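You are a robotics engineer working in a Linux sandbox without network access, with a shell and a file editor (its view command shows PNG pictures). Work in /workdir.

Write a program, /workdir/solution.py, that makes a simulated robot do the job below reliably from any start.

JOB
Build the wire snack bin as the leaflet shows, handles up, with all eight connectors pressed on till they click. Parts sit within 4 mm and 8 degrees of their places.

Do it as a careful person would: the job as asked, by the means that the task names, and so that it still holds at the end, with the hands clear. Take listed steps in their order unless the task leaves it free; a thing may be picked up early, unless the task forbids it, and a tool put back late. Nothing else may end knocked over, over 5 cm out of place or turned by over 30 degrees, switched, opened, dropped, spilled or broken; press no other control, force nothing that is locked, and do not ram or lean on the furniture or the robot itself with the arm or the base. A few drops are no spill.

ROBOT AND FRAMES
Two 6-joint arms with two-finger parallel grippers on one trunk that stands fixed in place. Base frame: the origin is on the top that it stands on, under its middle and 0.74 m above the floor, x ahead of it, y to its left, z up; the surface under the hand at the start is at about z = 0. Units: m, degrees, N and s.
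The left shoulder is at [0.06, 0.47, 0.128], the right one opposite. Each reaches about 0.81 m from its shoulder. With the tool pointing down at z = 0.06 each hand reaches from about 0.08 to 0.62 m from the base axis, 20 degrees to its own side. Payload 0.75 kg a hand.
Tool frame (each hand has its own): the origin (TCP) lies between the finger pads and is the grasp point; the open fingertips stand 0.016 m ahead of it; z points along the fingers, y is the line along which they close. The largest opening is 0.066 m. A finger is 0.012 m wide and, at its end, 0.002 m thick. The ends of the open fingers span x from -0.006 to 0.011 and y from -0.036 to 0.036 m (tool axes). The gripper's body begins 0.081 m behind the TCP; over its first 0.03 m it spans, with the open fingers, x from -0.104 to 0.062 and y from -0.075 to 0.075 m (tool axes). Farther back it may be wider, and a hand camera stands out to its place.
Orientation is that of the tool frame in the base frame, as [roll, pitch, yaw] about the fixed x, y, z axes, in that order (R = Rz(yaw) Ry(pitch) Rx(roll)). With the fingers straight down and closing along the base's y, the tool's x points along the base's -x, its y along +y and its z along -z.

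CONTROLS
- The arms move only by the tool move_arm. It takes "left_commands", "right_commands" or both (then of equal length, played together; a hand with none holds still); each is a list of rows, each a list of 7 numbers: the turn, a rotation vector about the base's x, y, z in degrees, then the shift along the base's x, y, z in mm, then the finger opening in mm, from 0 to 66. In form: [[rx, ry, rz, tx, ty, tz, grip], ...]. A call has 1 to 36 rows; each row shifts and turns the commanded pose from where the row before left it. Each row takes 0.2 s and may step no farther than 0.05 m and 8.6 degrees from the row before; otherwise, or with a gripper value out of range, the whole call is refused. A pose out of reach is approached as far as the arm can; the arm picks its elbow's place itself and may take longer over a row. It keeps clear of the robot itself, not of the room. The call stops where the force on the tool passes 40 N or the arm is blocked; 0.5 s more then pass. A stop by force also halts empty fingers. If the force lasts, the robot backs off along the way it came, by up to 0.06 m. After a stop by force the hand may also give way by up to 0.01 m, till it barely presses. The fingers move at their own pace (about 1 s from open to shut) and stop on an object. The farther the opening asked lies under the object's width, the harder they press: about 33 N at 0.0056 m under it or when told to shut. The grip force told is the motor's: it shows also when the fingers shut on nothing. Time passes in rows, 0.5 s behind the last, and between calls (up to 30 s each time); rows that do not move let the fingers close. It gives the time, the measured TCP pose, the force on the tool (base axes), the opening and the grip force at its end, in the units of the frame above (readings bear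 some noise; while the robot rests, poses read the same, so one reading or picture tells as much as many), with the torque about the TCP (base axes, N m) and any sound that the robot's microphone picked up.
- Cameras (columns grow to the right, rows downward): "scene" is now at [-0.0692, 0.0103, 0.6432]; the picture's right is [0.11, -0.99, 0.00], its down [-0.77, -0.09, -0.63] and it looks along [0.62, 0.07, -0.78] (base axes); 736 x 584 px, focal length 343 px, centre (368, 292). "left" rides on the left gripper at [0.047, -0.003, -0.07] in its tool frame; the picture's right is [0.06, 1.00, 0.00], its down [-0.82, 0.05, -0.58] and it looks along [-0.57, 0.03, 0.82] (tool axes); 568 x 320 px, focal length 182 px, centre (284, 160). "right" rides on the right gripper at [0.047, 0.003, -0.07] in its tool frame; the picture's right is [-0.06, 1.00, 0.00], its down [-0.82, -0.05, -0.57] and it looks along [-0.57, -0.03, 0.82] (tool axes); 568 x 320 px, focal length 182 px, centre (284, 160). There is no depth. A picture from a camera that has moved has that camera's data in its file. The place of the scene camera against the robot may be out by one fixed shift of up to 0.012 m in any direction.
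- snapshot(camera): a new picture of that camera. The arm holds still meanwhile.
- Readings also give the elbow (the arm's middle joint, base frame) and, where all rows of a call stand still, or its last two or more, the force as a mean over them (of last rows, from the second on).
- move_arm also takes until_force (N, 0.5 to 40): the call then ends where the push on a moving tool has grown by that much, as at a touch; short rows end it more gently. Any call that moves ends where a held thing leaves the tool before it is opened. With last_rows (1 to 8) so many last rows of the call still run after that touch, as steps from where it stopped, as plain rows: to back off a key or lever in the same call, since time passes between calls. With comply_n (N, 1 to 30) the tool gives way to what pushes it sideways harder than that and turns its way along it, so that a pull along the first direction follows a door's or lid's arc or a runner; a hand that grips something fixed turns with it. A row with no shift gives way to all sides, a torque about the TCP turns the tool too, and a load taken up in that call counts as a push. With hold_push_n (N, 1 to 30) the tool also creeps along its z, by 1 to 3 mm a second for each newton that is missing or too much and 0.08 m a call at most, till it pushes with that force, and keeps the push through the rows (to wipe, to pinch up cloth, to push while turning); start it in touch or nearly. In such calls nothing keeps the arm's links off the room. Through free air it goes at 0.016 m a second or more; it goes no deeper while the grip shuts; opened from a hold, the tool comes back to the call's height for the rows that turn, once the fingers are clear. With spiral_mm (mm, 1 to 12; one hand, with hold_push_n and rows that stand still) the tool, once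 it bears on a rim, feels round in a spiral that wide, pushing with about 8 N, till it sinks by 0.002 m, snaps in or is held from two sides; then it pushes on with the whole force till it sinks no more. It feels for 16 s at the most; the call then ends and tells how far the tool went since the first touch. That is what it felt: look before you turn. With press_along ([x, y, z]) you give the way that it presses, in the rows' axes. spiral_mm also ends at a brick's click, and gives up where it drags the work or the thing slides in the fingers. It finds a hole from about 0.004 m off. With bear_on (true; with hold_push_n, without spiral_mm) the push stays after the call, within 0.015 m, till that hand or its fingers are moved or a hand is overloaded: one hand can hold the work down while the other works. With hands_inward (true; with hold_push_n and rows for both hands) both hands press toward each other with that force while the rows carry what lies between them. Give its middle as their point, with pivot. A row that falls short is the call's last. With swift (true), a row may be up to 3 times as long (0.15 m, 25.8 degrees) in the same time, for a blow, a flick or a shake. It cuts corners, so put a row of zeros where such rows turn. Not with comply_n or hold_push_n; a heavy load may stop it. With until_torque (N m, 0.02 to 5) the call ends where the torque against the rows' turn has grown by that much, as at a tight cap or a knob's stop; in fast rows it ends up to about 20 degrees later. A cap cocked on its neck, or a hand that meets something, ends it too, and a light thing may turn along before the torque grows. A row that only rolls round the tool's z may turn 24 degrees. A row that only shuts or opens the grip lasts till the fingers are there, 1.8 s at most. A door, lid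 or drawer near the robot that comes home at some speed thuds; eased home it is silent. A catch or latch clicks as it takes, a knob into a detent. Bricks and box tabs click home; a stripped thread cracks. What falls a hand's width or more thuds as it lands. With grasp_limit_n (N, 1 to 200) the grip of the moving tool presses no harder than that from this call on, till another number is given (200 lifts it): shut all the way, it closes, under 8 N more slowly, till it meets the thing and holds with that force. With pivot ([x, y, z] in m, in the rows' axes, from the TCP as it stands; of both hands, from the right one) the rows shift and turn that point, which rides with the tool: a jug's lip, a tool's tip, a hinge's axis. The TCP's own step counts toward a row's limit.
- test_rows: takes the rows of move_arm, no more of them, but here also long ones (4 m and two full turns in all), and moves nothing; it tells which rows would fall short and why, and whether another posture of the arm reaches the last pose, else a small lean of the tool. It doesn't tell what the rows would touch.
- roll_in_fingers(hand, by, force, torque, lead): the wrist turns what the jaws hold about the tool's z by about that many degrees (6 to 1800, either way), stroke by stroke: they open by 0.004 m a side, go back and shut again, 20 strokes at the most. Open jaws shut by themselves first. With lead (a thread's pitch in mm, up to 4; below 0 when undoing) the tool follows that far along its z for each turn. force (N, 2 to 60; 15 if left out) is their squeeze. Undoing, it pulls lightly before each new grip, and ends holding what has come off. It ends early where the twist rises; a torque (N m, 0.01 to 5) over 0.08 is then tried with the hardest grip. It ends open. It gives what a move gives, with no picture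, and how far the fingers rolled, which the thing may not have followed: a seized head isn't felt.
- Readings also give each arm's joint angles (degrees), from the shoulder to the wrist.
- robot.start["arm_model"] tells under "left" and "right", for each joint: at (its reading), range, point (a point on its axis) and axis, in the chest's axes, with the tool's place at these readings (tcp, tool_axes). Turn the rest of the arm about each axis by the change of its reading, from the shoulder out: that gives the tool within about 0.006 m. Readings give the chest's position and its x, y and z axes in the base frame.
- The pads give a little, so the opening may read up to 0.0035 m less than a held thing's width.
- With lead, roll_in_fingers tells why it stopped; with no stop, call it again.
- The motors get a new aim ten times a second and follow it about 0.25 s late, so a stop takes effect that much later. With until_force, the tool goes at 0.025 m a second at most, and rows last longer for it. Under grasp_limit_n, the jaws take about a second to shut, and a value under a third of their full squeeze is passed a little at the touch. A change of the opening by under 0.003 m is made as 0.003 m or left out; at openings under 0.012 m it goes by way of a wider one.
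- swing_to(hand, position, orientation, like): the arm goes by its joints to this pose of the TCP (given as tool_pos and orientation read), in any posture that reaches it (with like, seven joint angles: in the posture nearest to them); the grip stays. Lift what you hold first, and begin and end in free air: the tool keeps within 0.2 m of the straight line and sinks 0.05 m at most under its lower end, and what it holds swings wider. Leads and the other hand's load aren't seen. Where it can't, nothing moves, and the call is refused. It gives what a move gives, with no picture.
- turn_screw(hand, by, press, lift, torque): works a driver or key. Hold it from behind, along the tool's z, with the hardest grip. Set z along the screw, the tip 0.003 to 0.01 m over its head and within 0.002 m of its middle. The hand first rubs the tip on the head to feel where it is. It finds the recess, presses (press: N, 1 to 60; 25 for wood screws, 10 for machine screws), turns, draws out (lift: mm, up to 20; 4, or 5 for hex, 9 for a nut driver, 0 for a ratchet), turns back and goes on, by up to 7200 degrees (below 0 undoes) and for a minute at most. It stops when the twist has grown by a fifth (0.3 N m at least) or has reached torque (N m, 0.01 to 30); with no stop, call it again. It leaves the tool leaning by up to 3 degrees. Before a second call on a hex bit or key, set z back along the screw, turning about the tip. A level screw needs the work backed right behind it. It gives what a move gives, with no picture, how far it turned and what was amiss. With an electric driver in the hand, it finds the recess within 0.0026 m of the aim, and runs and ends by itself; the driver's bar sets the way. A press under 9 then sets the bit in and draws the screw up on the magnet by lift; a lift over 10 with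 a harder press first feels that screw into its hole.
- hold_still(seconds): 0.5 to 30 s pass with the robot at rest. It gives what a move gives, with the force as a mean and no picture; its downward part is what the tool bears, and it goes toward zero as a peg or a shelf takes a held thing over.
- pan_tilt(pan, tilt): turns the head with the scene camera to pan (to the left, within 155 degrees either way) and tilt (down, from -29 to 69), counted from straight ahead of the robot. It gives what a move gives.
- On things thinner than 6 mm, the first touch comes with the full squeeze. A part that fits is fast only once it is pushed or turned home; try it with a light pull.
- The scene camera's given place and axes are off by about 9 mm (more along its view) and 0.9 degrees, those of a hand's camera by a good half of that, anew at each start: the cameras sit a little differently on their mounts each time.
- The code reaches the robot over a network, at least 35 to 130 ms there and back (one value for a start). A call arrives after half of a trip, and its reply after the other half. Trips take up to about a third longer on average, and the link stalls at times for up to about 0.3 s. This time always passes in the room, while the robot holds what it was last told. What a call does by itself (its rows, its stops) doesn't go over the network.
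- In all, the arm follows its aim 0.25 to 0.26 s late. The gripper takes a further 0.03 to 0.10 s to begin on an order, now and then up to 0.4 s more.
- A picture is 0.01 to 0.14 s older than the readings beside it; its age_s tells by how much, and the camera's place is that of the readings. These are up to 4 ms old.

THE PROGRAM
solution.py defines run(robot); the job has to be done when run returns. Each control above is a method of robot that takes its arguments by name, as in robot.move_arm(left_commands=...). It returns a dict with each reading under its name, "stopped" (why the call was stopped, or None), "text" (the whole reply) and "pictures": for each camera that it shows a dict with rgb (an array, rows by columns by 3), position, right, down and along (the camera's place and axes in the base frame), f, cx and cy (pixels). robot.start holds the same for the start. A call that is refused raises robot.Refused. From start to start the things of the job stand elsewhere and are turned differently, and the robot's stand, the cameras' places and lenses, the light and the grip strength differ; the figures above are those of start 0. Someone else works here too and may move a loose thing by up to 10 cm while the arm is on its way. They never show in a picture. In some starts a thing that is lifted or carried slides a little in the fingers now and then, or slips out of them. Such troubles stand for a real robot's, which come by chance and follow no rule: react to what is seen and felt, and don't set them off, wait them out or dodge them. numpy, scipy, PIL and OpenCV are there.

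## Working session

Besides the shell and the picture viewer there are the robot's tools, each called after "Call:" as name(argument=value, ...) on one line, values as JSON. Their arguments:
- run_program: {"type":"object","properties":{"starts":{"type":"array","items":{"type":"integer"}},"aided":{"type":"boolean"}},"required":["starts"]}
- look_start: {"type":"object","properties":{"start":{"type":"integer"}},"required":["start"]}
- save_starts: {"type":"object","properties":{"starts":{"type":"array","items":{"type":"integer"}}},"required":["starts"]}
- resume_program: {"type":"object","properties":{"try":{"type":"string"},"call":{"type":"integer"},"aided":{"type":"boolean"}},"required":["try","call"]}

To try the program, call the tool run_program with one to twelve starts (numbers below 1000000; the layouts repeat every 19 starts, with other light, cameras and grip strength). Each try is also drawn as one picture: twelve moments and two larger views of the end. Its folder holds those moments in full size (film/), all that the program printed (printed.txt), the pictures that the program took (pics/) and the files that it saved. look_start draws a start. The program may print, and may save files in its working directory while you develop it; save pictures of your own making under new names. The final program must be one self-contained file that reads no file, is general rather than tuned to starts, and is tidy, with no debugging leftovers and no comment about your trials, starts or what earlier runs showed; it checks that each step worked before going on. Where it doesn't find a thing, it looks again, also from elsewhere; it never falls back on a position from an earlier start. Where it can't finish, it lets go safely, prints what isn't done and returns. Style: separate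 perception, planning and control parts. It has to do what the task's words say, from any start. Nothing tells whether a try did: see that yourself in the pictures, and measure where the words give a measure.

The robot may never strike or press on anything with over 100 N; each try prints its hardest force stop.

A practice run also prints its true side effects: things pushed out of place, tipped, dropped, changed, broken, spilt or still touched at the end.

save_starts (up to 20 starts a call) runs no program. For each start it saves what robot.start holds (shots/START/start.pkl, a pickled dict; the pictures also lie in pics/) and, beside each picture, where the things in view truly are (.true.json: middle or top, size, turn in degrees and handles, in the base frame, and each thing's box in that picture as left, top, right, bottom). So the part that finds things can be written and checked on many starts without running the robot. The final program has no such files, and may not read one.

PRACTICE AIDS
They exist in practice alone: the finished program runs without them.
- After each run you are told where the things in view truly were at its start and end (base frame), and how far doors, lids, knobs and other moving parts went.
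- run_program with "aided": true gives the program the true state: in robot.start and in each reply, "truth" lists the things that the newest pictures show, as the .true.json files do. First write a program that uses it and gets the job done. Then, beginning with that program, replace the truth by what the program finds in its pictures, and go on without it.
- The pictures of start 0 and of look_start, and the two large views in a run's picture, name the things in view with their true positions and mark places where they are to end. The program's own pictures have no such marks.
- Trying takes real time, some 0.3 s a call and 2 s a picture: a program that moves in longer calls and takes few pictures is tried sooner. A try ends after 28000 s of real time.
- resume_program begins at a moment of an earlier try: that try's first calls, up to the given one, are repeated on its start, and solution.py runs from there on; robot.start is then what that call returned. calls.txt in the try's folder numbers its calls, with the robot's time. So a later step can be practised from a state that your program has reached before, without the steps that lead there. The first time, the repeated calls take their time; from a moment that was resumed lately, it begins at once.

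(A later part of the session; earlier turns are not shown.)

```bash
cd /workdir && cat src/45_eyes.py src/36_connectors.py src/33_plan.py
```

```text
class Eyes:
    """Takes pictures and keeps the cameras' calibration and the room's model up to date."""

    ROUGH, FINE = leeway(4, 20), leeway([0.7, 0.7, 2], [6, 6, 3])
    STANDING = leeway([0.4, 0.4, 3], [6, 6, 2.5])

    def __init__(self, robot, hands, room):
        self.robot, self.room = robot, room
        self.hands = {hand.side: hand for hand in hands}
        self.rigs = {"scene": Mast(), **{hand.side: hand.arm for hand in hands}}
        self.calibration = Calibration(self.rigs)

    def snap(self, name):
        picture = self.robot.snapshot(camera=name)["pictures"][name]
        if name in self.hands:
            self.rigs[name].note_mount(self.hands[name].read_pose, camera_pose(picture))
        return self.posed(View(picture, name))

    def posed(self, view):
        """Brings a picture's camera pose and finger mask up to the newest calibration."""
        rig = self.rigs[view.name]
        view.camera, view.hidden = rig.camera(view.told), np.zeros_like(view.hidden)
        if view.name in self.hands:
            hide_fingers(view, view.camera @ inv(rig.mount()), self.hands[view.name].width)
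        for name, hand in self.hands.items():
            if name != view.name:
                hide_balls(view, *arm_balls(hand.arm, hand.q, hand_balls(hand.width)))
        return view

    def sight_fingers(self, view):
        mount = self.rigs[view.name].mount()
        found = match_fingers(view, mount, self.hands[view.name].width)
        if found.share > 0.85 and view.name not in self.calibration.fingers:
            self.calibration.add_fingers(view.name, mount, found)
            self.posed(view)

    def sight_fixtures(self, view):
        """The leaflet and the trays in a scene picture; says whether all are known by now."""
        room = self.room
        for name, found in (
                ("leaflet", find_rectangle(view, (*LEAFLET[:2], 0.002), (0.2, 0), 0.22,
                                           span(40, 4) * DEG, sides=3)),
                ("tray", find_rectangle(view, TRAY, (0.55, 0.38), 0.18, span(88, 4) * DEG)),
                ("rack", find_rectangle(view, TRAY, (0.52, -0.22), 0.18, span(88, 4) * DEG))):
            if found is not None:
                setattr(room, name, found)
        return all(T is not None for T in (room.leaflet, room.tray, room.rack))

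    def _like_before(self, T):
        """The panel looks the same after a half turn; its corners keep their numbers."""
        before = self.room.floor
        if before is not None and abs(wrap(yaw_of(T) - yaw_of(before))) > np.pi / 2:
            return T @ flat(0, 0, np.pi)
        return T

    def past_parts(self, view, skip=None):
        """A copy of a picture in which the held and the built parts, all but one, are masked."""
        room, view = self.room, copy(view)
        for hand in self.hands.values():
            if hand.load and hand.load is not skip:
                hide_part(view, hand.load.kind, hand.tool @ hand.load.pose)
        for part in room.built.values():
            if part is not skip and (skip or part.kind is not FOOT):
                hide_part(view, part.kind, room.floor @ part.pose)
        return view

    def sight_floor(self, whole, rough=False):
        """Finds the floor panel in a picture, near its last place or else farther off."""
        room, feet, view = self.room, self.room.fitted(FOOT), self.past_parts(whole)
        fits = [] if rough else [match_floor(view, room.floor, self.FINE, feet)]
        if rough or fits[0][1].share < 0.75:
            guesses = (seek_floor(view, (0.52, 0.05), 0.25, span(88, 4) * DEG) if view.name == "scene"
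                       else seek_floor(view, room.floor[:2, 3], 0.13,
                                       yaw_of(room.floor) + span(45, 3) * DEG))
            for guess in guesses[:2]:
                near_it = match([view], partial(floor_shape, feet=feet, mesh=False), guess,
                                self.ROUGH if rough else self.FINE, (12, 8, 5, 3, 2))
                fits.append(match_floor(view, self._like_before(near_it.pose), self.FINE, feet))
        found, outline = max(fits, key=lambda fit: fit[0].merit * fit[1].share)
        usual = not rough and found is fits[0][0]
        if found.share < 0.55 or outline.share < (0.58 if usual else 0.7) or outline.count < (28 if usual else 50):
            return False
        floor = self.calibration.add_floor(view.name, view, found, room.touched)
        if floor is None:
            return False
        room.floor, room.touched = floor, False
        self.posed(whole)
        return True

    def sight_connectors(self, views):
        """Lists the loose connectors anew from several pictures of the tray and its surroundings."""
        room, found = self.room, []
        for guess in seek_connectors(views, room.free_spots()):
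            kind = connector_kind(views, guess)
            fit = match_connector(views, kind, guess, self.STANDING)
            if fit and all(norm(gap(fit.pose, p.pose)[3:]) > 1.5 * RADIUS for _, p in found):
                found.append((fit.share, Part(kind, fit.pose)))
        found.sort(key=lambda entry: -entry[0])
        room.loose = [part for part in room.loose if not part.kind.slots]
        for kind in FOOT, TOP:
            room.loose += [part for _, part in found if part.kind is kind][:4 - len(room.fitted(kind))]

    def sight_connector(self, view, part):
        """Measures a loose connector afresh; says whether it is still where it was."""
        found = match_connector([view], part.kind, part.pose, self.STANDING, 20)
        if found:
            part.pose = levelled(found.pose, found.pose[2, 3])
        return bool(found)

    def sight_held_connector(self, view):
        hand = self.hands[view.name]
        tool = view.camera @ inv(hand.arm.mount())
        level = turn(2, yaw_of(tool))
        prior = leeway([1, 3, 3], [2.5, 0.5, 2.5], level)
        found = match_connector([view], hand.load.kind, tool @ hand.load.pose, prior, 40)
        if found:
            hand.load.pose = inv(tool) @ found.pose
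        return bool(found)

    def sight_panels(self, views):
        """Lists the panels in the rack anew."""
        room, found = self.room, seek_panels(views, self.room.rack)
        room.loose = [part for part in room.loose if part.kind.slots]
        for kind in LONG, SHORT:
            room.loose += [part for part in found if part.kind is kind][:2 - len(room.fitted(kind))]

    def sight_panel(self, views, part):
        """Measures a panel in the rack afresh; says whether it is still where it was."""
        prior = leeway([1, 0.2, 0.5], [0.5, 2, 0.3], part.pose[:3, :3])
        found = match_racked(views, part.kind, part.pose, prior, scatter(part.pose, prior, 8))
        if found.share > 0.55:
            part.pose = found.pose
        return found.share > 0.55

    def sight_held_panel(self, views, hand):
        """Measures how a panel hangs in the fingers, where it may have swung in its own plane."""
        guess = hand.tool @ hand.load.pose
        prior = about(leeway([1.5, 5, 1], [4, 1, 4], guess[:3, :3]), (hand.tool - guess)[:3, 3])
        found = match_panel([self.past_parts(view, hand.load) for view in views], hand.load.kind,
                            guess, prior)
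        if found is not None:
            hand.load.pose = inv(hand.tool) @ found
        return found is not None

    def sight_wall(self, views, part):
        """Measures a panel that stands in the feet, in the frame of the floor panel."""
        guess = self.room.floor @ part.pose
        prior = leeway([2, 2, 1], [2.5, 1.5, 4], guess[:3, :3])
        found = match_panel([self.past_parts(view, part) for view in views], part.kind, guess, prior)
        if found is not None:
            part.pose = inv(self.room.floor) @ found
        return found is not None
def connector_outline(kind, eye):
    """Line model of a connector's rims and sides, whatever its turn about its axis."""
    edge = DARK_EDGE if kind is FOOT else ANY_EDGE
    out = spokes(48)
    facing = out @ eye > RADIUS
    model = [marks(RADIUS * out[rows] + z * UP, np.cross(UP, out[rows]), out[rows], edge)
             for rows, z in ((facing, 0), (~facing | (kind is TOP), kind.rim))]
    away = norm(eye[:2])
    if away > 1.5 * RADIUS:
        for angle in np.arctan2(eye[1], eye[0]) + np.array([-1, 1]) * np.arccos(RADIUS / away):
            side = turn(2, angle)[:, 0]
            model.append(line(RADIUS * side + 0.003 * UP, RADIUS * side + (kind.rim - 0.003) * UP,
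                              edge, side, 0.003))
    return np.vstack(model)


def slot_edges(kind, eye):
    """Line model of the mouths of those slots that face the eye."""
    model = [np.zeros((0, 10))]
    for angle, way in product(np.arange(4) * np.pi / 2, (-1, 1)):
        out, round_it, _ = turn(2, angle + way * WIRE / RADIUS).T
        sight = eye - RADIUS * out - np.mean(kind.slots) * UP
        if sight @ out > max(0.25 * norm(sight[:2]), 0.12 * norm(sight)):
            a, b = (RADIUS * out + z * UP for z in np.add(kind.slots, [0.002, -0.002]))
            model.append(line(a, b, DARK_EDGE if kind is FOOT else ANY_EDGE, way * round_it, 0.0015))
    return np.vstack(model)


def connector_shape(kind, eye):
    outline = connector_outline(kind, eye)
    notched = (abs(outline[:, :2]).min(1) < 0.0055) & (outline[:, 2] == kind.rim * (kind is FOOT))
    return np.vstack([outline[~notched], slot_edges(kind, eye)])


def slot_yaw(views, kind, T):
    """The turn about its axis that lays a connector's slots best on edges, and how well."""
    yaws, scores = span(45, 2)[1:] * DEG, []
    for yaw in yaws:
        turned, total, count = T @ flat(0, 0, yaw), 0, 4
        for view in views:
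            model = slot_edges(kind, (view.eye - T[:3, 3]) @ turned[:3, :3])
            if len(model):
                _, _, weight, seen = follow_marks(view, carried(turned, model), 1.5)
                total, count = total + weight.sum(), count + seen.sum()
        scores.append(total / count)
    scores = np.array(scores)
    scores = (2 * scores + np.roll(scores, 1) + np.roll(scores, -1)) / 4
    return yaws[scores.argmax()], scores.max() - np.median(scores)


def seek_connectors(views, spots):
    """Those spots where the pictures that show them have the outline of an upright connector."""
    total, seen = np.zeros((2, len(spots))), np.zeros(len(spots))
    for view in views:
        image = cv2.GaussianBlur(np.log(view.rgb + 20), (0, 0), 1.0)
        slopes = [cv2.Sobel(image, cv2.CV_32F, *order) / 8 for order in ((1, 0), (0, 1))]
        rows = np.flatnonzero(view.shows(view.project(spots + 0.016 * UP)[0]))
        seen[rows] += 1
        for (k, kind), out in product(enumerate((FOOT, TOP)), spokes(20)):
            points = spots[rows] + RADIUS * out
            points[:, 2] += kind.rim * ((view.eye - points) @ out < 0)
            pixels = view.project(points)[0]
            along = view.project(points + 0.001 * np.cross(UP, out))[0] - pixels
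            along /= norm(along)[:, None] + 1e-9
            du, dv = (sample(slope, pixels) for slope in slopes)
            across = norm(du * along[:, 1:] - dv * along[:, :1])
            lengthwise = norm(du * along[:, :1] + dv * along[:, 1:])
            total[k, rows] += np.tanh((across - lengthwise) / 0.04) * view.shows(pixels) / 20
    score, found = total.max(0) / (seen + 0.5), []
    while score.max() > 0.2 and len(found) < 20:
        found.append(spots[score.argmax()])
        score[norm(spots - found[-1]) < 1.6 * RADIUS] = 0
    return [flat(x, y, 0, z) for x, y, z in found]


def connector_kind(views, T):
    """A foot is black and a top connector grey, against what lies around it."""
    ratios = []
    for view in views:
        top, around = (view.project(place(T, spokes(16) * radius + z * UP))[0]
                       for radius, z in ((0.011, 0.029), (0.035, 0)))
        if view.shows(top).all():
            ratios.append(np.median(sample(view.grey, top))
                          / np.percentile(sample(view.grey, around), 80))
    return FOOT if ratios and min(ratios) < 0.36 else TOP


def match_connector(views, kind, guess, prior, tries=0):
    """A connector's pose, or None."""
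    found = best_match(views, partial(connector_outline, kind), guess, prior, (5, 3, 2),
                       scatter(guess, prior, tries))
    if found.share < 0.45:
        return None
    yaw, contrast = slot_yaw(views, kind, found.pose)
    spin = flat(0, 0, yaw)
    found = match(views, partial(connector_shape, kind), guess @ spin, prior, (2, 2),
                  found.pose @ spin)
    return found if contrast > 0.12 and found.count > 25 and found.share > 0.6 else None
class PlanView:
    """A picture laid on a level plane, to seek flat patterns in; its rows run along x."""

    def __init__(self, view, centre, reach, half, z, cell):
        self.steps = span(round(half / cell) * cell, cell)
        steps = span(reach + half, cell)
        self.points = grid(centre[0] + steps, centre[1] + steps, z).reshape(len(steps), -1, 3)
        pixels, depth = view.project(self.points)
        self.seen = view.shows(pixels) & (depth > 0.01)
        self.rgb = sample(view.rgb, pixels) * self.seen[..., None]

    def seek(self, image, pattern, yaws):
        """Where the pattern (inner and outer weights at local points) fits best at each yaw."""
        size, found = len(self.steps), []
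        for yaw in yaws:
            local = grid(self.steps, self.steps) @ turn(2, yaw)[:2, :2]
            inner, outer = pattern(local.reshape(size, size, 2))
            weights = inner / inner.sum() - 1.3 * outer / outer.sum()
            score = cv2.matchTemplate(np.float32(image), np.float32(weights), cv2.TM_CCORR)
            i, j = np.unravel_index(score.argmax(), score.shape)
            found.append((score[i, j], *self.points[i + size // 2, j + size // 2, :2], yaw))
        return [flat(*row[1:]) for row in sorted(found, reverse=True)]


LYING_FLAT = leeway([0.2, 0.2, 5], [15, 15, 1])


def find_rectangle(view, size, centre, reach, yaws, sides=4):
    """A pale tray or plate on the wood; with three sides, the one toward +x may be hidden."""
    half = np.array(size[:2]) / 2
    plan = PlanView(view, centre, reach, norm(half) + 0.03, size[2], 0.005)
    blue = plan.rgb[..., 2] / (plan.rgb[..., 0] + 1)
    wood = np.percentile(blue[plan.seen], 30)
    pale = np.clip((blue - wood) / (0.9 - wood) * 2 - 1, -1, 1) * (plan.rgb[..., 0] > 70)

    def pattern(local):
        out = (abs(local) - half).max(-1)
        counts = (local[..., 0] < 0.5 * half[0]) | (sides == 4)
        return 1.0 * ((out < 0) & (out > -0.025) & counts), 1.0 * ((out > 0) & (out < 0.025) & counts)

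    corners = np.c_[half * [[1, 1], [-1, 1], [-1, -1], [1, -1]], np.full(4, size[2])]
    model = np.vstack([line(corners[i], corners[(i + 1) % 4], ANY_EDGE, step=0.01)
                       for i in range(sides)])
    found = match([view], lambda eye: model, plan.seek(pale, pattern, yaws)[0], LYING_FLAT, (4, 3, 2))
    return levelled(found.pose) if found.share > 0.35 else None
```

```bash
cd /workdir && cat src/30_vision.py src/32_fingers.py src/34_floor.py src/37_panels.py; cat dev/wrap.py dev/expd.py dev/brief.sh dev/seg.sh dev/util.py
```

```text
# ---------------------------------------------------------------------------
# Perception: laying line models of known parts over pictures
# ---------------------------------------------------------------------------

DARK_EDGE, ANY_EDGE = 0.0, -1.0  # a mark is one of these, or a dark wire of a given radius
GLARE = 0.45  # pixels by which the bright side of an edge spreads over the dark one


class View:
    """One picture, the true pose of its camera, and the pixels that the own hand hides."""

    def __init__(self, picture, name):
        self.name = name
        self.rgb = picture["rgb"].astype(np.float32)
        self.grey = self.rgb @ np.float32([0.5, 0.4, 0.1])
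        self.focal = picture["f"]
        self.centre = np.array([picture["cx"], picture["cy"]]) - 0.5
        self.told = self.camera = camera_pose(picture)
        self.hidden = np.zeros(self.grey.shape, bool)

    @property
    def eye(self):
        return self.camera[:3, 3]

    def project(self, points):
        local = (points - self.eye) @ self.camera[:3, :3]
        depth = np.maximum(local[..., 2], 1e-3)
        return self.centre + self.focal * local[..., :2] / depth[..., None], depth

    def ray(self, pixels):
        flat_part = (np.asarray(pixels, float) - self.centre) / self.focal
        return np.insert(flat_part, 2, 1.0, axis=-1) @ self.camera[:3, :3].T

    def at_height(self, pixels, z):
        ray = self.ray(pixels)
        return self.eye + ray * ((z - self.eye[2]) / ray[..., 2])[..., None]

    def shows(self, pixels):
        rows, columns = self.hidden.shape
        u, v = np.moveaxis(np.rint(np.clip(pixels, -1, 1e4)).astype(int), -1, 0)
        inside = (u >= 2) & (u < columns - 2) & (v >= 2) & (v < rows - 2)
        return inside & ~self.hidden[np.clip(v, 0, rows - 1), np.clip(u, 0, columns - 1)]


def sample(image, pixels):
    """Image values at an array of pixel positions of any shape."""
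    spots = np.asarray(pixels, np.float32).reshape(-1, 2)
    padded = np.pad(spots, ((0, -len(spots) % 1024), (0, 0))).reshape(-1, 1024, 2)
    values = cv2.remap(image, padded, None, cv2.INTER_LINEAR, borderMode=cv2.BORDER_REPLICATE)
    values = values.reshape((-1,) + image.shape[2:])[:len(spots)]
    return values.reshape(pixels.shape[:-1] + image.shape[2:])


def marks(points, along, outward, kind):
    """Rows of a line model: point, direction of the line, its outer side, kind of mark."""
    points = np.asarray(points, float).reshape(-1, 3)
    return np.c_[points, np.broadcast_to(along, points.shape),
                 np.broadcast_to(outward, points.shape), np.full(len(points), kind)]


def line(a, b, kind, outward=(0, 0, 0), step=0.005):
    a, b = np.array(a, float), np.array(b, float)
    count = max(2, int(norm(b - a) / step))
    return marks(a + np.outer((np.arange(count) + 0.5) / count, b - a), (b - a) / norm(b - a),
                 outward, kind)


def spokes(count):
    angles = np.arange(count) * 2 * np.pi / count
    return np.c_[np.cos(angles), np.sin(angles), np.zeros(count)]


def rim(eye, centre, radius, height, kind, count=40):
    """The round parts of the outline of an upright cylinder, seen from above."""
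    out = spokes(count)
    points = centre + radius * out
    points[((eye - points) * out).sum(1) < 0, 2] += height
    return marks(points, np.cross(UP, out), out, kind)


def carried(T, model):
    R = T[:3, :3].T
    return np.c_[place(T, model[:, :3]), model[:, 3:6] @ R, model[:, 6:9] @ R, model[:, 9]]


def outlined(view, shape, T):
    """A shape (a function from the eye's place to a line model) at the pose T, for one view."""
    return carried(T, shape((view.eye - T[:3, 3]) @ T[:3, :3]))


def profiles(view, model, offsets):
    """For each mark: its pixel, the way across its line, and how well it fits at each offset."""
    pixels, depth = view.project(model[:, :3])
    along = view.project(model[:, :3] + 1e-4 * model[:, 3:6])[0] - pixels
    along /= norm(along)[:, None] + 1e-12
    across = along[:, ::-1] * [-1, 1]
    outward = view.project(model[:, :3] + 1e-4 * model[:, 6:9])[0] - pixels
    across[(outward * across).sum(1) < 0] *= -1
    pixels = np.where(depth[:, None] > 0.015, pixels, -1e3)
    track = pixels[:, None] + offsets[:, None] * across[:, None]

    def beside(image, rows, distance):
        spots = track[rows] + (np.reshape(distance, (-1, 1)) * across[rows])[:, None]
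        return sum(sample(image, spots + k * along[rows, None]) for k in (-1, 0, 1)) / 3

    response = np.zeros(track.shape[:2])
    rows = model[:, 9] > 0
    if rows.any():
        half = np.maximum(model[rows, 9] * view.focal / depth[rows], 0.5)
        a, b = beside(view.grey, rows, -half - 1.2), beside(view.grey, rows, half + 1.2)
        core = (beside(view.grey, rows, -0.6 * half) + beside(view.grey, rows, 0.6 * half)) / 2
        response[rows] = ((a + b) / 2 - core - 0.25 * abs(a - b)) / ((a + b) / 2 + 10)
        response[rows] /= np.clip(3 * half - 0.5, 1, 4)[:, None]  # thick wires have to be darker
    rows = model[:, 9] == DARK_EDGE
    if rows.any():
        a, b = beside(view.grey, rows, -0.8), beside(view.grey, rows, 0.8)
        response[rows] = (b - a) / (b.max(1, keepdims=True) + 10)
    rows = model[:, 9] == ANY_EDGE
    if rows.any():
        a, b = beside(view.rgb, rows, -0.8), beside(view.rgb, rows, 0.8)
        response[rows] = norm(b - a) / (np.maximum(a, b).max((1, 2))[:, None] + 10)
    return pixels, across, response


def strength(response):
    return np.clip((response - 0.04) / 0.15, 0, 1)


def follow_marks(view, model, reach):
    """Seeks each mark across its line: that direction, the pixel found, weight, in sight."""
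    offsets = span(reach, 0.5)
    pixels, across, response = profiles(view, model, offsets)
    best = np.argmax((response * np.exp(-0.25 * (offsets / reach) ** 2))[:, 1:-1], 1) + 1
    a, b, c = (response[np.arange(len(model)), best + k] for k in (-1, 0, 1))
    offset = offsets[best] + np.clip(0.25 * (a - c) / np.minimum(a - 2 * b + c, -1e-6), -0.5, 0.5)
    found = pixels + (offset + GLARE * (model[:, 9] == DARK_EDGE))[:, None] * across
    seen = view.shows(pixels) & view.shows(found)
    return across, found, strength(b) * (b >= a) * (b >= c) * seen, seen


def pixel_slopes(view, points, centre, across):
    """How far points move across their lines as their shape turns about `centre` and shifts."""
    pixels, depth = view.project(points)
    slope = np.c_[across * view.focal, -(across * (pixels - view.centre)).sum(1)]
    slope = slope / depth[:, None] @ view.camera[:3, :3].T
    return np.c_[np.cross(points - centre, slope), slope]


def search(views, shape, guess, prior, reach=16):
    """The pose within the leeway of a guess that lays the most marks on lines, by random trials."""
    offsets, slopes, tables = span(reach, 0.5), [], []
    for view in views:
        model = outlined(view, shape, guess)
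        pixels, across, response = profiles(view, model, offsets)
        seen = view.shows(pixels)
        slopes.append(pixel_slopes(view, model[seen, :3], guess[:3, 3], across[seen]))
        tables.append(np.tanh(np.maximum(response[seen], 0) / 0.25))
    spread = np.linalg.cholesky(inv(prior))
    slopes, table = np.float32(2 * np.vstack(slopes) @ spread), np.vstack(tables)
    table = np.pad(np.float32(table - table.mean(1, keepdims=True)), ((0, 0), (1, 1)))
    rows, random = np.arange(len(table))[:, None], np.random.default_rng(0)
    trials = 1.3 * random.normal(size=(4000, 6))
    for keep, stir in (150, 0.35), (60, 0.2), (25, 0.1), (10, 0.05), (1, 0):
        columns = np.clip(slopes @ np.float32(trials.T) + (2 * reach + 1.5), 0, table.shape[1] - 1)
        scores = table[rows, columns.astype(int)].sum(0) - 0.5 * (trials ** 2).sum(1)
        best = trials[np.argsort(-scores)[:keep]]
        trials = np.vstack([best, np.repeat(best, 1500 // keep, 0) + stir * random.normal(size=(1500, 6))])
    return nudged(guess, spread @ best[0])


@dataclass
class Match:
    pose: np.ndarray
    information: np.ndarray
    count: int  # marks that lie on their lines in the pictures
    share: float  # of the marks in sight

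    @property
    def merit(self):
        return self.share * np.sqrt(self.count)


def match(views, shape, guess, prior, reaches, start=None, noise=0.4):
    """Refines the pose of a shape, from the guess or from another start."""
    T = guess if start is None else start
    for reach in reaches:
        found = []
        for view in views:
            model = shape((view.eye - T[:3, 3]) @ T[:3, :3])
            found.append((view, model[:, :3], *follow_marks(view, carried(T, model), reach)))
        for tolerance in np.array([0.3, 0.15, 0.15]) * reach:
            information, pull, count = prior.copy(), -prior @ gap(guess, T), 0
            for view, points, across, pixels, weight, _ in found:
                points = place(T, points)
                miss = ((pixels - view.project(points)[0]) * across).sum(1)
                slope = pixel_slopes(view, points, T[:3, 3], across)
                trust = weight / (1 + (miss / tolerance) ** 2) / noise ** 2
                information += (slope * trust[:, None]).T @ slope
                pull += slope.T @ (trust * miss)
                count += int(((weight > 0.15) & (abs(miss) < 0.7)).sum())
            T = nudged(T, np.linalg.solve(information, pull))
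    return Match(T, information, count, count / max(sum(f[-1].sum() for f in found), 1))


def best_match(views, shape, guess, prior, reaches, starts):
    """The best of the matches that begin at several poses."""
    return max((match(views, shape, guess, prior, reaches, start) for start in starts),
               key=lambda found: found.merit)


def match_mesh(views, shape, guess, prior, cell):
    """The best fit of a wire panel; as its mesh repeats, the fits one cell aside are tried too."""
    found = match(views, shape, guess, prior, (2, 1.5), search(views, shape, guess, prior))
    for _ in range(2):
        asides = [found.pose @ pose(t=way * step) for step in cell for way in (-1, 1)]
        rival = best_match(views, shape, guess, prior, (2, 1.5), asides)
        if rival.merit <= found.merit:
            break
        found = rival
    return found
# The inner and the upper edge of a finger as its camera sees them, and what else it covers.
FINGER_EDGES = np.array([[-1.4, 0.0, 16], [-21.8, 5.6, -40], [8.2, 1.6, 16], [13.8, 13.8, -12]]) / 1000
FINGER_COVER = np.array([[8.2, 0, 16], [-1.4, 0, 16], [-34, 9, -72], [16.2, 19, -24],
                         [26, 5, -42], [26, 30, -42], [30, 30, -62], [30, 6, -62]]) / 1000


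def match_fingers(view, mount, opening):
    """The tool frame in a hand camera's picture, for a rough pose of the camera on the hand."""
    model = []
    for side, (a, b, c, d) in zip((1, -1), both_fingers(FINGER_EDGES, opening)):
        model += [line(a, b, DARK_EDGE, (-1, -side, 0), 0.003),
                  line(c, d, DARK_EDGE, (1, side, 0), 0.002)]
    view = copy(view)
    view.camera, view.hidden = mount, np.zeros_like(view.hidden)
    return match([view], lambda eye: np.vstack(model), np.eye(4), leeway(1, 6),
                 (30, 20, 12, 6, 3, 2))


def hide_hull(view, points):
    if len(points):
        cover = np.zeros(view.hidden.shape, np.uint8)
        pixels = np.clip(view.project(points)[0], -3000, 3000).astype(np.int32)
        cv2.fillConvexPoly(cover, cv2.convexHull(pixels), 1)
        view.hidden = view.hidden | (cv2.dilate(cover, np.ones((7, 7))) > 0)


def hide_fingers(view, tool, opening):
    for points in both_fingers(FINGER_COVER, opening):
        hide_hull(view, place(tool, points))


def hide_balls(view, centres, radii):
    cover = view.hidden.astype(np.uint8)
    pixels, depth = view.project(centres)
    sizes = view.focal * radii * norm(centres - view.eye) / depth ** 2
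    for pixel, size in zip(pixels[depth > 1.5 * radii], sizes[depth > 1.5 * radii]):
        cv2.circle(cover, np.rint(pixel).astype(int), int(size + 1), 1, -1)
    view.hidden = cover > 0


def hide_part(view, kind, T):
    """Masks a connector, or a panel that is seen at such a slant that its mesh is opaque."""
    if kind.slots:
        return hide_balls(view, place(T, kind.height / 2 * UP[None]), np.array([RADIUS + 0.004]))
    if facing(kind, place(inv(T), view.eye[None])[0]) < 0.25:
        points = place(T, grid(np.linspace(-0.5, 0.5, 40) * kind.length, [-0.003, 0.003],
                               np.linspace(0, kind.height, 20)))
        hide_hull(view, points[view.project(points)[1] > 0.01])
FLOOR_PITCH = np.array([0.0144, 0.0146, 1])  # of its mesh


def floor_shape(eye, feet=(), mesh=True):
    """Line model of the floor panel: discs (some with feet on), frame and, if asked, mesh."""
    model = []
    for corner, stud in enumerate(STUDS):
        disc = rim(eye, stud, RADIUS, DISC_HEIGHT, DARK_EDGE)
        outer = (abs(disc[:, :2]) > abs(stud[:2]) + 0.002).any(1)
        model.append(disc[outer & ((disc[:, 2] == 0) | (corner not in feet))])
    for s in (-1, 1):
        model.append(line([-0.088, s * 0.07265, 0.0035], [0.088, s * 0.07265, 0.0035], WIRE))
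        model.append(line([s * 0.10775, -0.053, 0.0035], [s * 0.10775, 0.053, 0.0035], WIRE))
    if mesh:
        model.append(marks(grid(span(6.5, 1), span(4.5, 1), 0.004) * FLOOR_PITCH, (0, 1, 0), 0, 0.0007))
        model.append(marks(grid(span(7, 1), span(4, 1), 0.004) * FLOOR_PITCH, (1, 0, 0), 0, 0.0007))
    model = np.vstack(model)
    model = model[norm(abs(model[:, :2]) - STUDS[0, :2]) > RADIUS - 0.0005]
    for corner in feet:
        model = model[~behind(eye, model[:, :3], STUDS[corner], DISC_HEIGHT + FOOT.height)]
    return model


def behind(eye, points, centre, height):
    """Which low points a connector standing at `centre` hides from an eye above."""
    run = (eye - points)[:, :2] * (height / max(eye[2], height))
    along = np.clip(((centre - points)[:, :2] * run).sum(1) / (run ** 2).sum(1), 0, 1)
    return (along > 0) & (norm((points - centre)[:, :2] + along[:, None] * run) < RADIUS + 0.001)


def floor_pattern(local):
    to_disc = norm(abs(local) - STUDS[0, :2]) - RADIUS
    to_frame = (abs(local) - STUDS[0, :2]).max(-1)
    outside = np.minimum(to_disc, to_frame)
    return (1.0 * (to_disc < 0) + (abs(to_frame + 0.002) < 0.003) + 0.1 * (to_frame < 0),
            1.0 * ((outside > 0.003) & (outside < 0.012)))


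def seek_floor(view, centre, reach, yaws):
    """Rough poses of the floor panel within `reach` of a point, the likeliest first."""
    plan = PlanView(view, centre, reach, 0.165, 0.004, 0.003)
    red = plan.rgb[..., 0]
    around = cv2.morphologyEx(red, cv2.MORPH_CLOSE, np.ones((19, 19)))
    dark = np.minimum((around - red) / (around + 20), 0.5) * plan.seen
    return plan.seek(cv2.GaussianBlur(dark, (0, 0), 0.8), floor_pattern, yaws)


def match_floor(view, guess, prior, feet):
    """The fit of the whole floor panel near a guess, and that of its outline alone."""
    found = match_mesh([view], partial(floor_shape, feet=feet), guess, prior, np.diag(FLOOR_PITCH)[:2])
< truncated lines 319-323 >
... return abs(eye[..., 1]) / norm(eye - kind.height / 2 * UP)


def panel_outline(kind, eye):
    """Line model of a wall panel seen nearly edge-on, when it looks like one dark band."""
    half, top = kind.length / 2 - WIRE, kind.height - WIRE
    corners = np.array([[-half, 0, WIRE], [half, 0, WIRE], [half, 0, top], [-half, 0, top]])
    model = [np.zeros((0, 10))]
    for a, b, side in ((corners[i - 1], corners[i], side) for i in range(4) for side in (-1, 1)):
        out = side * np.cross(b - a, eye - a)
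        out /= norm(out) + 1e-12
        if ((corners - eye) @ out / norm(corners - eye) < 0.5 * WIRE / norm(a - eye)).all():
            edge = line(a + WIRE * out, b + WIRE * out, DARK_EDGE, out)
            model.append(edge[(abs(edge[:, 0]) > 0.04) | (edge[:, 2] < 0.05) | (kind.handle == 0)])
    return np.vstack(model)


def panel_shape(kind, eye, mesh=True):
    """Line model of a wall panel: frame, handle and, if the eye sees its face, mesh."""
    half, top = kind.length / 2 - WIRE, kind.height - WIRE
    if facing(kind, eye) < 0.15:
        return panel_outline(kind, eye)
    model = [line((-half + 0.003, 0, z), (half - 0.003, 0, z), WIRE) for z in (WIRE, top)]
    model += [line((x, 0, 0.005), (x, 0, top - 0.003), WIRE, step=0.004) for x in (-half, half)]
    if kind.handle:
        bar = top + kind.handle
        model += [line((x, 0, top + 0.004), (x, 0, bar - 0.007), WIRE, step=0.003) for x in (-0.03, 0.03)]
        model.append(line((-0.022, 0, bar), (0.022, 0, bar), WIRE, step=0.004))
    if mesh and facing(kind, eye) > 0.35:
        xs, zs = np.linspace(-half, half, 2 * round(half / 0.007) + 1), np.linspace(WIRE, top, 17)
        model.append(marks(grid(xs[2:-1:2], 0, zs[1::2]), UP, 0, 0.0007))
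        model.append(marks(grid(xs[1::2], 0, zs[2:-1:2]), (1, 0, 0), 0, 0.0007))
    return np.vstack(model)


def match_panel(views, kind, guess, prior):
    """The pose of a wall panel whose face at least one of the pictures shows, or None."""
    found = match_mesh(views, partial(panel_shape, kind), guess, prior, 0.014 * np.eye(3)[::2])
    return found.pose if found.share > 0.55 and found.count > 110 else None


def match_racked(views, kind, guess, prior, starts):
    """The best fit of a panel in the rack, where its neighbours' mesh shows through its own."""
    frame = best_match(views, partial(panel_shape, kind, mesh=False), guess, prior, (5, 3, 2), starts)
    found = match(views, partial(panel_shape, kind), guess, prior, (2, 1.5), frame.pose)
    found.share = frame.share
    return found


def seek_panels(views, rack):
    """The panels that stand in the rack's clips, the surest first."""
    fits = []
    for kind, offset in product((LONG, SHORT), span(0.088, 0.008)):
        guess = rack @ shift(0, offset, TRAY_FLOOR)
        prior = leeway([2, 0.4, 1], [3, 5, 2], guess[:3, :3])
        starts = [guess @ pose(turn(0, lean)) for lean in (-2 * DEG, 2 * DEG)]
        fits.append((match_racked(views, kind, guess, prior, starts), kind))
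    panels = []
    for found, kind in sorted(fits, key=lambda fit: (0.35 - fit[0].share) * (fit[1].length + 0.12)):
        if found.share > 0.48 and all(norm(gap(found.pose, p.pose)[3:]) > 0.03 for p in panels):
            panels.append(Part(kind, found.pose))
    return panels
import pickle as _pk, time as _time, traceback as _tb
np.set_printoptions(precision=2, suppress=True, linewidth=200)
def g6(A,B): return gap(A,B)/np.r_[[DEG]*3,[.001]*3]
class Spy:
    def __init__(s, robot):
        s.r=robot; s.start=robot.start; s.Refused=robot.Refused; s.n=0; s.t0=_time.time(); s.log=[]; s.limit=globals().get('LIMIT',2400)
        s.last=robot.start; s.seen={}; s.pics=0; s.sounds=[]
        _pk.dump({k:v for k,v in robot.start.items()},open('start.pkl','wb'))
    def __reduce__(s): return (_get_spy,())
    def __getattr__(s, name):
        f=getattr(s.r,name)
        def call(**kw):
            if _time.time()-s.t0>s.limit: raise SystemExit('wall clock')
            r=f(**kw); s.n+=1
            if 'left_tool_pos' in r: s.last=r
            s.pics+=name=='snapshot'; s.truth=r.get('truth',getattr(s,'truth',[]))
            extra=[l for l in r['text'].split('\n') if not l.startswith(('time','left_','right_','chest','head pan','left joints','right joints','stops so far'))]
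            if extra and name!='snapshot': say('   !',s.n,' | '.join(extra)[:230])
            s.log.append((s.n,name,kw,{k:v for k,v in r.items() if k!='pictures'}))
            return r
        return call
    def true(s,name):
        say('   TRUTH',*['%s %s y%.1f t%.1f z%s;'%(t['name'],np.round(np.array(t['centre'])*1000),t['yaw'],t['tilt'],t['foot_top_z']) for t in s.truth if name in t['name']])
    def bin(s,room):
        fl=[t for t in s.truth if 'floor' in t['name']]
        if not fl: return
        F=flat(*fl[0]['centre'][:2],fl[0]['yaw']*DEG)
        if abs(wrap(yaw_of(F)-yaw_of(room.floor)))>np.pi/2: F=F@flat(0,0,np.pi)
        o=[]
        for t in s.truth:
            p=place(inv(F),np.array([t['centre']]))[0]
            if ('connector' in t['name'] or 'wire panel' in t['name']) and 'tray' not in t['name'] and abs(p[0])<.14 and abs(p[1])<.11:
                o.append('%s[%.0f %.0f %.0f y%.0f t%.0f]'%(t['name'][0],*p*1000,wrap(t['yaw']*DEG-yaw_of(F),np.pi/2)/DEG,t['tilt']))
        say('   BIN',g6(room.floor,F)[2:5].round(1),*sorted(o))
    def note(s,tag,**kw): s.log.append((s.n,'note',tag,_pk.loads(_pk.dumps(kw))))
def _get_spy(): return SPY
def say(*a): print(*a,file=TRACE,flush=True)
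def checkpoint(b,tag): _pk.dump(b,open(f'ck_{SPY.n}.pkl','wb')); say('checkpoint',tag,SPY.n)
def _as_lib():
    import sys,types
    m=types.ModuleType('lib'); m.__dict__.update(globals()); sys.modules['lib']=m
    for o in list(globals().values()):
        if getattr(o,'__module__',None)==__name__ and isinstance(o,(type,types.FunctionType)): o.__module__='lib'
    Kind.__reduce__=lambda s:[n for n in('FOOT','TOP','LONG','SHORT') if globals()[n] is s][0]
def restore(path):
    b=_pk.load(open(path,'rb')); return b
def _spy_on():
    _as_lib()
    g=globals(); m0=g['match']; v0=View.__init__
    def init(s,*a): v0(s,*a); s.index=SPY.pics; s.call=SPY.n
    View.__init__=init
    def match(views,shape,*a,**k):
        r=m0(views,shape,*a,**k)
        for v in views:
            M=carried(r.pose,shape((v.eye-r.pose[:3,3])@r.pose[:3,:3])); uv=v.project(M[:,:3])[0]
            SPY.log.append((SPY.n,'match',v.index,dict(uv=uv[v.shows(uv)].astype('float32'),share=r.share,count=r.count,pose=r.pose,camera=v.camera,by=_tb.extract_stack(limit=2)[0].name)))
        return r
    g['match']=match
    p0=Eyes.posed
    def posed(s,v):
        r=p0(s,v); SPY.log.append((SPY.n,'view',v.index,dict(camera=v.camera,name=v.name,q={k:h.q for k,h in s.hands.items()},tool={k:h.tool for k,h in s.hands.items()},mount={k:h.arm.mount() for k,h in s.hands.items()},width={k:h.width for k,h in s.hands.items()},load={k:h.load and (h.load.kind.name,h.load.pose.copy()) for k,h in s.hands.items()},floor=s.room.floor))); return r
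    Eyes.posed=posed
    def trace(cls,name):
        f=getattr(cls,name)
        def w(s,*a,**k):
            before=s.room.floor; loads={n:h.load and h.load.pose.copy() for n,h in s.hands.items()}; parts=[(p,p.pose.copy()) for p in a if isinstance(p,Part)]
            r=f(s,*a,**k); o=[]
            if name=='sight_floor' and before is not None: o=[g6(before,s.room.floor)[2:5],'cost %.0f n %d'%(s.calibration.cost,len(s.calibration.stands))]
            if 'held' in name: o=[g6(loads[n],h.load.pose) for n,h in s.hands.items() if h.load]
            o+=[g6(T,p.pose) for p,T in parts]
            say('  ',SPY.n,name,*['%s#%d'%(v.name,v.index) for v in a if isinstance(v,View)],r if isinstance(r,(bool,np.bool_,type(None))) else '',*o); return r
        setattr(cls,name,w)
    for n in dir(Eyes):
        if n.startswith('sight_'): trace(Eyes,n)
    def step(name):
        f=getattr(Builder,name)
        def w(s,*a,**k):
            say(SPY.n,name,*[getattr(x,'name',getattr(x,'side',x)) for x in a if isinstance(x,(Kind,Hand,int,str,np.integer))],'wall %.0f cpu %.0f'%(_time.time()-SPY.t0,_time.process_time()))
            if name=='sink': Hand._watch=(a[0],a[3],inv(a[2]))
            if name=='press' and a[0].load: Hand._watch=(a[0],a[1],a[0].load.pose)
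            if name=='sink' and not np.allclose(a[3],a[4]): say('      entry',g6(a[3],a[4])[3:5])
            if name=='next_seat': checkpoint(s,'')
            try: return f(s,*a,**k)
            except Trouble as e: say('   TROUBLE in',name,e); raise
            finally:
                if name in('let_go','lift','tamp'): Hand._watch=None
                if name in('fit_connector','fit_panel','drag_floor'): SPY.bin(s.room)
        setattr(Builder,name,w)
    for n,f in list(vars(Builder).items()):
        if callable(f) and not n.startswith('_') and n not in('other','other_balls','obstacles','travel','reach','settle','look','park','watch','lower','view_bin'): step(n)
    Hand._watch=None; n0=Hand._note
    def _note(s,r):
        n0(s,r)
        if Hand._watch and Hand._watch[0] is s: say('     ',SPY.n,g6(Hand._watch[1],s.tool@Hand._watch[2]),'F',s.force,'w %.1f'%(s.width*1000))
    Hand._note=_note
_run=run
def run(robot):
    global SPY,TRACE
    TRACE=open('trace.txt','w'); SPY=Spy(robot); c0=_time.process_time(); _spy_on()
    try: _run(SPY)
    except BaseException: print(_tb.format_exc()[-900:]); say(_tb.format_exc())
    finally:
        _pk.dump(SPY.log,open('log.pkl','wb')); say('END'); print('calls',SPY.n,'pics',SPY.pics,'wall %.0f cpu %.0f'%(_time.time()-SPY.t0,_time.process_time()-c0))
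LIMIT=3300
#!/bin/bash
# one-screen digest of a try
grep -v '^      ' runs/$1/trace.txt | python -c "
import sys,re
out=[]
for l in sys.stdin:
    l=l.rstrip(); w=l.split()
    if not w: continue
    if 'TROUBLE' in l:
        if not out or 'TROUBLE' not in out[-1]: out.append('\n   '+l.strip()[:110]+'\n')
    elif w[0]=='!':
        out.append('<%s>'%('snap' if 'heard: snap' in l and len(l)<30 else l.strip()[2:90]))
    elif len(w)>1 and w[1].startswith('sight_'):
        if ' False' in l: out.append('-'+w[1][6:]+(w[2] if '#' in w[2] else ''))
    elif len(w)>1 and w[1] in('fit_connector','fit_panel','drag_floor','clear_hands','right_connector','raise_panel'): out.append('\n%s %s %s:'%(w[0],w[1][:4] if w[1][:3]!='fit' else w[2],w[4] if w[1][:3]=='fit' else ''))
    elif len(w)>1 and w[1] in('line_up','tamp','straighten','find_connectors','find_panels','find_floor','put_back','take','press'): out.append(w[1])
    elif w[0]=='BIN': last=l
print(' '.join(out)); print(last if 'last' in dir() else '')
"
#!/bin/bash
# seg.sh RUN from to : trace lines between two call numbers
python - "$@" <<'Q'
import sys,re
r,a,b=sys.argv[1],int(sys.argv[2]),int(sys.argv[3]); n=0
for l in open(f'/workdir/runs/{r}/trace.txt'):
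    m=re.match(r'[ !]*(\d+) ',l)
    if m: n=int(m[1])
    if a<=n<=b and 'checkpoint' not in l: print(re.sub(r' +',' ',re.sub(r'wall \d+ cpu.*','',l.rstrip()))[:int(sys.argv[4]) if len(sys.argv)>4 else 150])
Q
import sys,json,pickle,glob,time; sys.path.insert(0,'/workdir/dev')
from lib import *
from tile import tile
np.set_printoptions(precision=2,suppress=True,linewidth=200)
import lib; lib._get_spy=lambda:None
def pic(path):
    d=json.load(open(path[:-4]+'.json')); d['rgb']=cv2.imread(path)[...,::-1].copy(); return d
def draw(v,pts,s=2,img=None,col=(0,255,0),r=6):
    if img is None: img=cv2.resize(v.rgb.astype('uint8'),None,fx=s,fy=s,interpolation=cv2.INTER_CUBIC)
    uv,z=v.project(np.asarray(pts)[:,:3])
    for u in (uv[z>0.01]+.5)*s-.5:
        if abs(u).max()<1e4: cv2.circle(img,(int(round(u[0]*8)),int(round(u[1]*8))),r,col,-1,cv2.LINE_AA,3)
    return img
def shp(v,shape,T): return carried(T,shape((v.eye-T[:3,3])@T[:3,:3]))
def things(n): return json.load(open(f'/workdir/shots/{n}/pics/000_scene.true.json'))['things']
def g6(A,B): return gap(A,B)/np.r_[[DEG]*3,[.001]*3]
def runlog(run):
    """log entries; snapshots get the path of their picture"""
    d=f'/workdir/runs/{run}'; L=pickle.load(open(d+'/log.pkl','rb')); files=sorted((f for f in glob.glob(d+'/pics/*.png') if '/000_' not in f),key=lambda f:int(f.split('/')[-1].split('_')[0])); i=0; last=None
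    for e in L:
        if e[1]=='snapshot': last=e[3]['file']=files[i] if i<len(files) else None; i+=1
        if e[1]=='note': e[3]['file']=last
    return L
def notes(L,tag): return [e[3] for e in L if e[1]=='note' and e[2]==tag]
def overlay(run,idx,s=2,by=None,crop=None):
    """picture number idx (1-based, order of snapshots) with the logged matches"""
    L=runlog(run); f=[e[3]['file'] for e in L if e[1]=='snapshot'][idx-1]
    img=cv2.resize(cv2.imread(f)[...,::-1],None,fx=s,fy=s,interpolation=cv2.INTER_CUBIC); txt=[]
    for e in L:
        if e[1]=='match' and e[2]==idx and (by is None or e[3]['by'] in by):
            col=(0,255,0) if e[3]['share']>.7 else (255,255,0) if e[3]['share']>.5 else (255,0,0)
            for u in (e[3]['uv']+.5)*s-.5: cv2.circle(img,(int(round(u[0]*8)),int(round(u[1]*8))),6,col,-1,cv2.LINE_AA,3)
            txt.append('%s %.2f'%(e[3]['by'][-9:],e[3]['share']))
    if crop: img=img[crop[1]*s:crop[3]*s,crop[0]*s:crop[2]*s].copy()
    cv2.putText(img,'#%d '%idx+' '.join(txt)[:110],(4,14),0,.45,(0,255,255),1)
    return img
def view_of(run,idx,L=None):
    L=L or runlog(run); f=[e[3]['file'] for e in L if e[1]=='snapshot'][idx-1]
    d=[e[3] for e in L if e[1]=='view' and e[2]==idx][-1]; v=View(pic(f),d['name']); v.camera=d['camera']; v.info=d; v.index=idx
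    if v.name!='scene': hide_fingers(v,v.camera@inv(d['mount'][v.name]),d['width'][v.name])
    return v
def joint_log(run,side):
    st=pickle.load(open(f'/workdir/runs/{run}/start.pkl','rb')); A=Arm(st,side); aim=A.read_joints(st); T=A.chain(aim)[0]; out=[]
    for e in runlog(run):
        if e[1]=='move_arm' and side+'_commands' in e[2]:
            for r in e[2][side+'_commands']: T=nudged(T,np.r_[np.array(r[:3])*DEG,np.array(r[3:6])/1000])
            q=A.read_joints(e[3])
            if e[3]['stopped']: T=A.chain(q)[0]
            out.append((e[0],A.solve(T,q)[0],q,np.array(e[3][side+'_ft_force']),len(e[2][side+'_commands'])))
    return out
def last_overlay(run,idx,s=2,crop=None,by=None):
    L=runlog(run); f=[e[3]['file'] for e in L if e[1]=='snapshot'][idx-1]
    img=cv2.resize(cv2.imread(f)[...,::-1],None,fx=s,fy=s,interpolation=cv2.INTER_CUBIC)
    es=[e for e in L if e[1]=='match' and e[2]==idx and (by is None or e[3]['by'] in by)]
    if es:
        for u in (es[-1][3]['uv']+.5)*s-.5: cv2.circle(img,(int(round(u[0]*8)),int(round(u[1]*8))),6,(0,255,0),-1,cv2.LINE_AA,3)
    if crop: img=img[crop[1]*s:crop[3]*s,crop[0]*s:crop[2]*s].copy()
    cv2.putText(img,'#%d '%idx+(' %.2f'%es[-1][3]['share'] if es else ''),(4,14),0,.45,(0,255,255),1); return img
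def snaps(run): return [(i+1,e[0],e[2]['camera']) for i,e in enumerate(e for e in runlog(run) if e[1]=='snapshot')]
```

```bash
cd /workdir && dev/seg.sh 014_start45 372 390 200; echo ----; tail -22 runs/014_start44/trace.txt | cut -c1-220; echo; head -12 runs/014_start43/trace.txt | cut -c1-300
```

```text
 372 [-0.12 0.29 0.28 0.12 -0.29 2.39] F [ 1.8 -1.9 2.3] w 3.1
 373 [-0.36 0.17 0.19 0.38 -0.77 -1.24] F [ 1.1 -3.4 6.5] w 3.1
 374 [-0.34 0.16 0.11 0.11 -1.02 -1.24] F [ 0.7 -2.4 0. ] w 3.1
374 let_go left 
 375 [-0.27 0.23 0.18 -0.06 -0.42 -1.05] F [-0.6 0.7 0. ] w 30.0
 376 [ -0.26 0.59 0.17 3.48 -29.76 60.1 ] F [-3. 4.2 -1.3] w 30.0
376 check_wall short panel 1 
 379 sight_floor scene#71 True [0.01 0.04 0.04] cost 121 n 9
 379 sight_floor right#70 True [-0.02 -0.04 -0.08] cost 130 n 9
 379 sight_floor left#72 True [ 0. -0. -0.03] cost 133 n 9
 379 sight_wall True [ 0.17 -1.23 -0.06 2.57 1.21 -0.93]
 BIN [ 0.5 -2.5 2.5] f[-110 76 24 y2 t0] f[-111 -75 24 y0 t1] f[110 -76 24 y-1 t0] f[111 75 24 y-2 t0] l[-0 -73 89 y0 t2] l[2 75 89 y0 t0] s[-109 2 78 y-1 t0]
379 next_seat 
380 fit_panel short panel 3 
380 fetch_panel short panel 
 ! 382 the right forearm leant on something, up to 9 N
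 384 sight_panel True [-0.62 -0.08 -0.53 0.19 -1.46 0.11]
384 take right 
 ! 385 the right forearm leant on something, up to 10 N
389 lift right 
390 hand_over right 
----
      590 [-0.41  0.16 -0.08  0.98 -0.29 21.76] F [ 3.1 -6.3  2.6] w 34.6
      591 [-0.15  0.25 -0.08  0.86  0.17 15.91] F [ 3.  -6.6  1. ] w 34.6
      592 [-0.07  0.51  0.16 -0.04  0.54 10.28] F [ 3.6 -7.   1.7] w 34.6
      593 [-0.12  0.43  0.07 -0.11  0.14  7.03] F [ 3.3 -7.3  0.8] w 34.6
      594 [-0.16  0.39 -0.08  0.1  -0.16  3.8 ] F [ 2.6 -5.7  1. ] w 34.6
      595 [-0.54  0.26 -0.05 -0.07  0.19  2.01] F [ 2.3 -6.3  2.9] w 34.6
      596 [-0.77  0.15 -0.11  0.05 -0.08  1.83] F [ 2.2 -5.6  4.7] w 34.6
      597 [-1.18 -0.05 -0.26  0.26 -0.22  1.92] F [ 0.6 -6.3  6.3] w 34.6
597 press left wall 1057 cpu 38
      598 [-1.26 -0.17 -0.33  0.22 -0.34  1.  ] F [ 1.4 -5.3 17.1] w 34.6
      599 [-1.33 -0.29 -0.4   0.58 -0.46  1.03] F [ 2.  -4.3 16.9] w 34.6
   ! 600 heard: snap
      600 [-1.27 -0.29 -0.37 -0.44 -0.52 -0.06] F [-1.3  2.1 13.7] w 34.6
      601 [-1.31 -0.43 -0.42 -0.66 -0.7  -0.23] F [-0.2 -0.7 20.4] w 34.6
      602 [-1.46 -0.86 -0.43 -1.44 -0.39  0.38] F [ 1.4 -5.4  8.4] w 34.6
602 let_go left wall 1069 cpu 38
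      603 [-1.54 -0.7  -0.58 -1.97 -0.65 -2.03] F [ 1.  -3.4  2. ] w 47.6
      604 [ -1.1   -0.3    0.04 -12.63 -10.23  36.09] F [-2.7  6.9 -2.6] w 47.6
   BIN [ 0.2  5.8 -0.1] f[-109 76 24 y-2 t0] f[-110 -74 24 y-1 t0] f[110 -76 24 y-1 t1] f[110 73 24 y-1 t2] l[-1 -76 89 y0 t1] l[0 74 89 y0 t0] s[-110 -0 78 y0 t1] s[109 -1 78 y0 t0] t[-110 75 127 y-2 t0] t[-111 -76 127 
604 clear_hands wall 1074 cpu 38
   TROUBLE in clear_hands a straight move leads out of reach
END

0 survey wall 0 cpu 0
   ! 2 right hand out of reach, approached as far as the arm can: row 10 (row 10: the arm is stretched; short by 0.01 m and 1.0 degrees)
2 look_over_table wall 4 cpu 0
   3 sight_floor scene#1 True
   3 sight_fixtures scene#1 True
3 calibrate right wall 6 cpu 1
   5 sight_fingers right#2 None
   5 sight_floor right#2 True [ 0.62 12.07 10.43] cost 15 n 1
   7 sight_fingers right#3 None
   7 sight_floor right#3 True [-0.06  0.25  0.16] cost 16 n 1
   ! 8 right hand out of reach, approached as far as the arm can: row 15 (row 15: the arm is stretched; short by 0.006 m and 2.0 degrees)
   9 sight_fingers right#4 None
```

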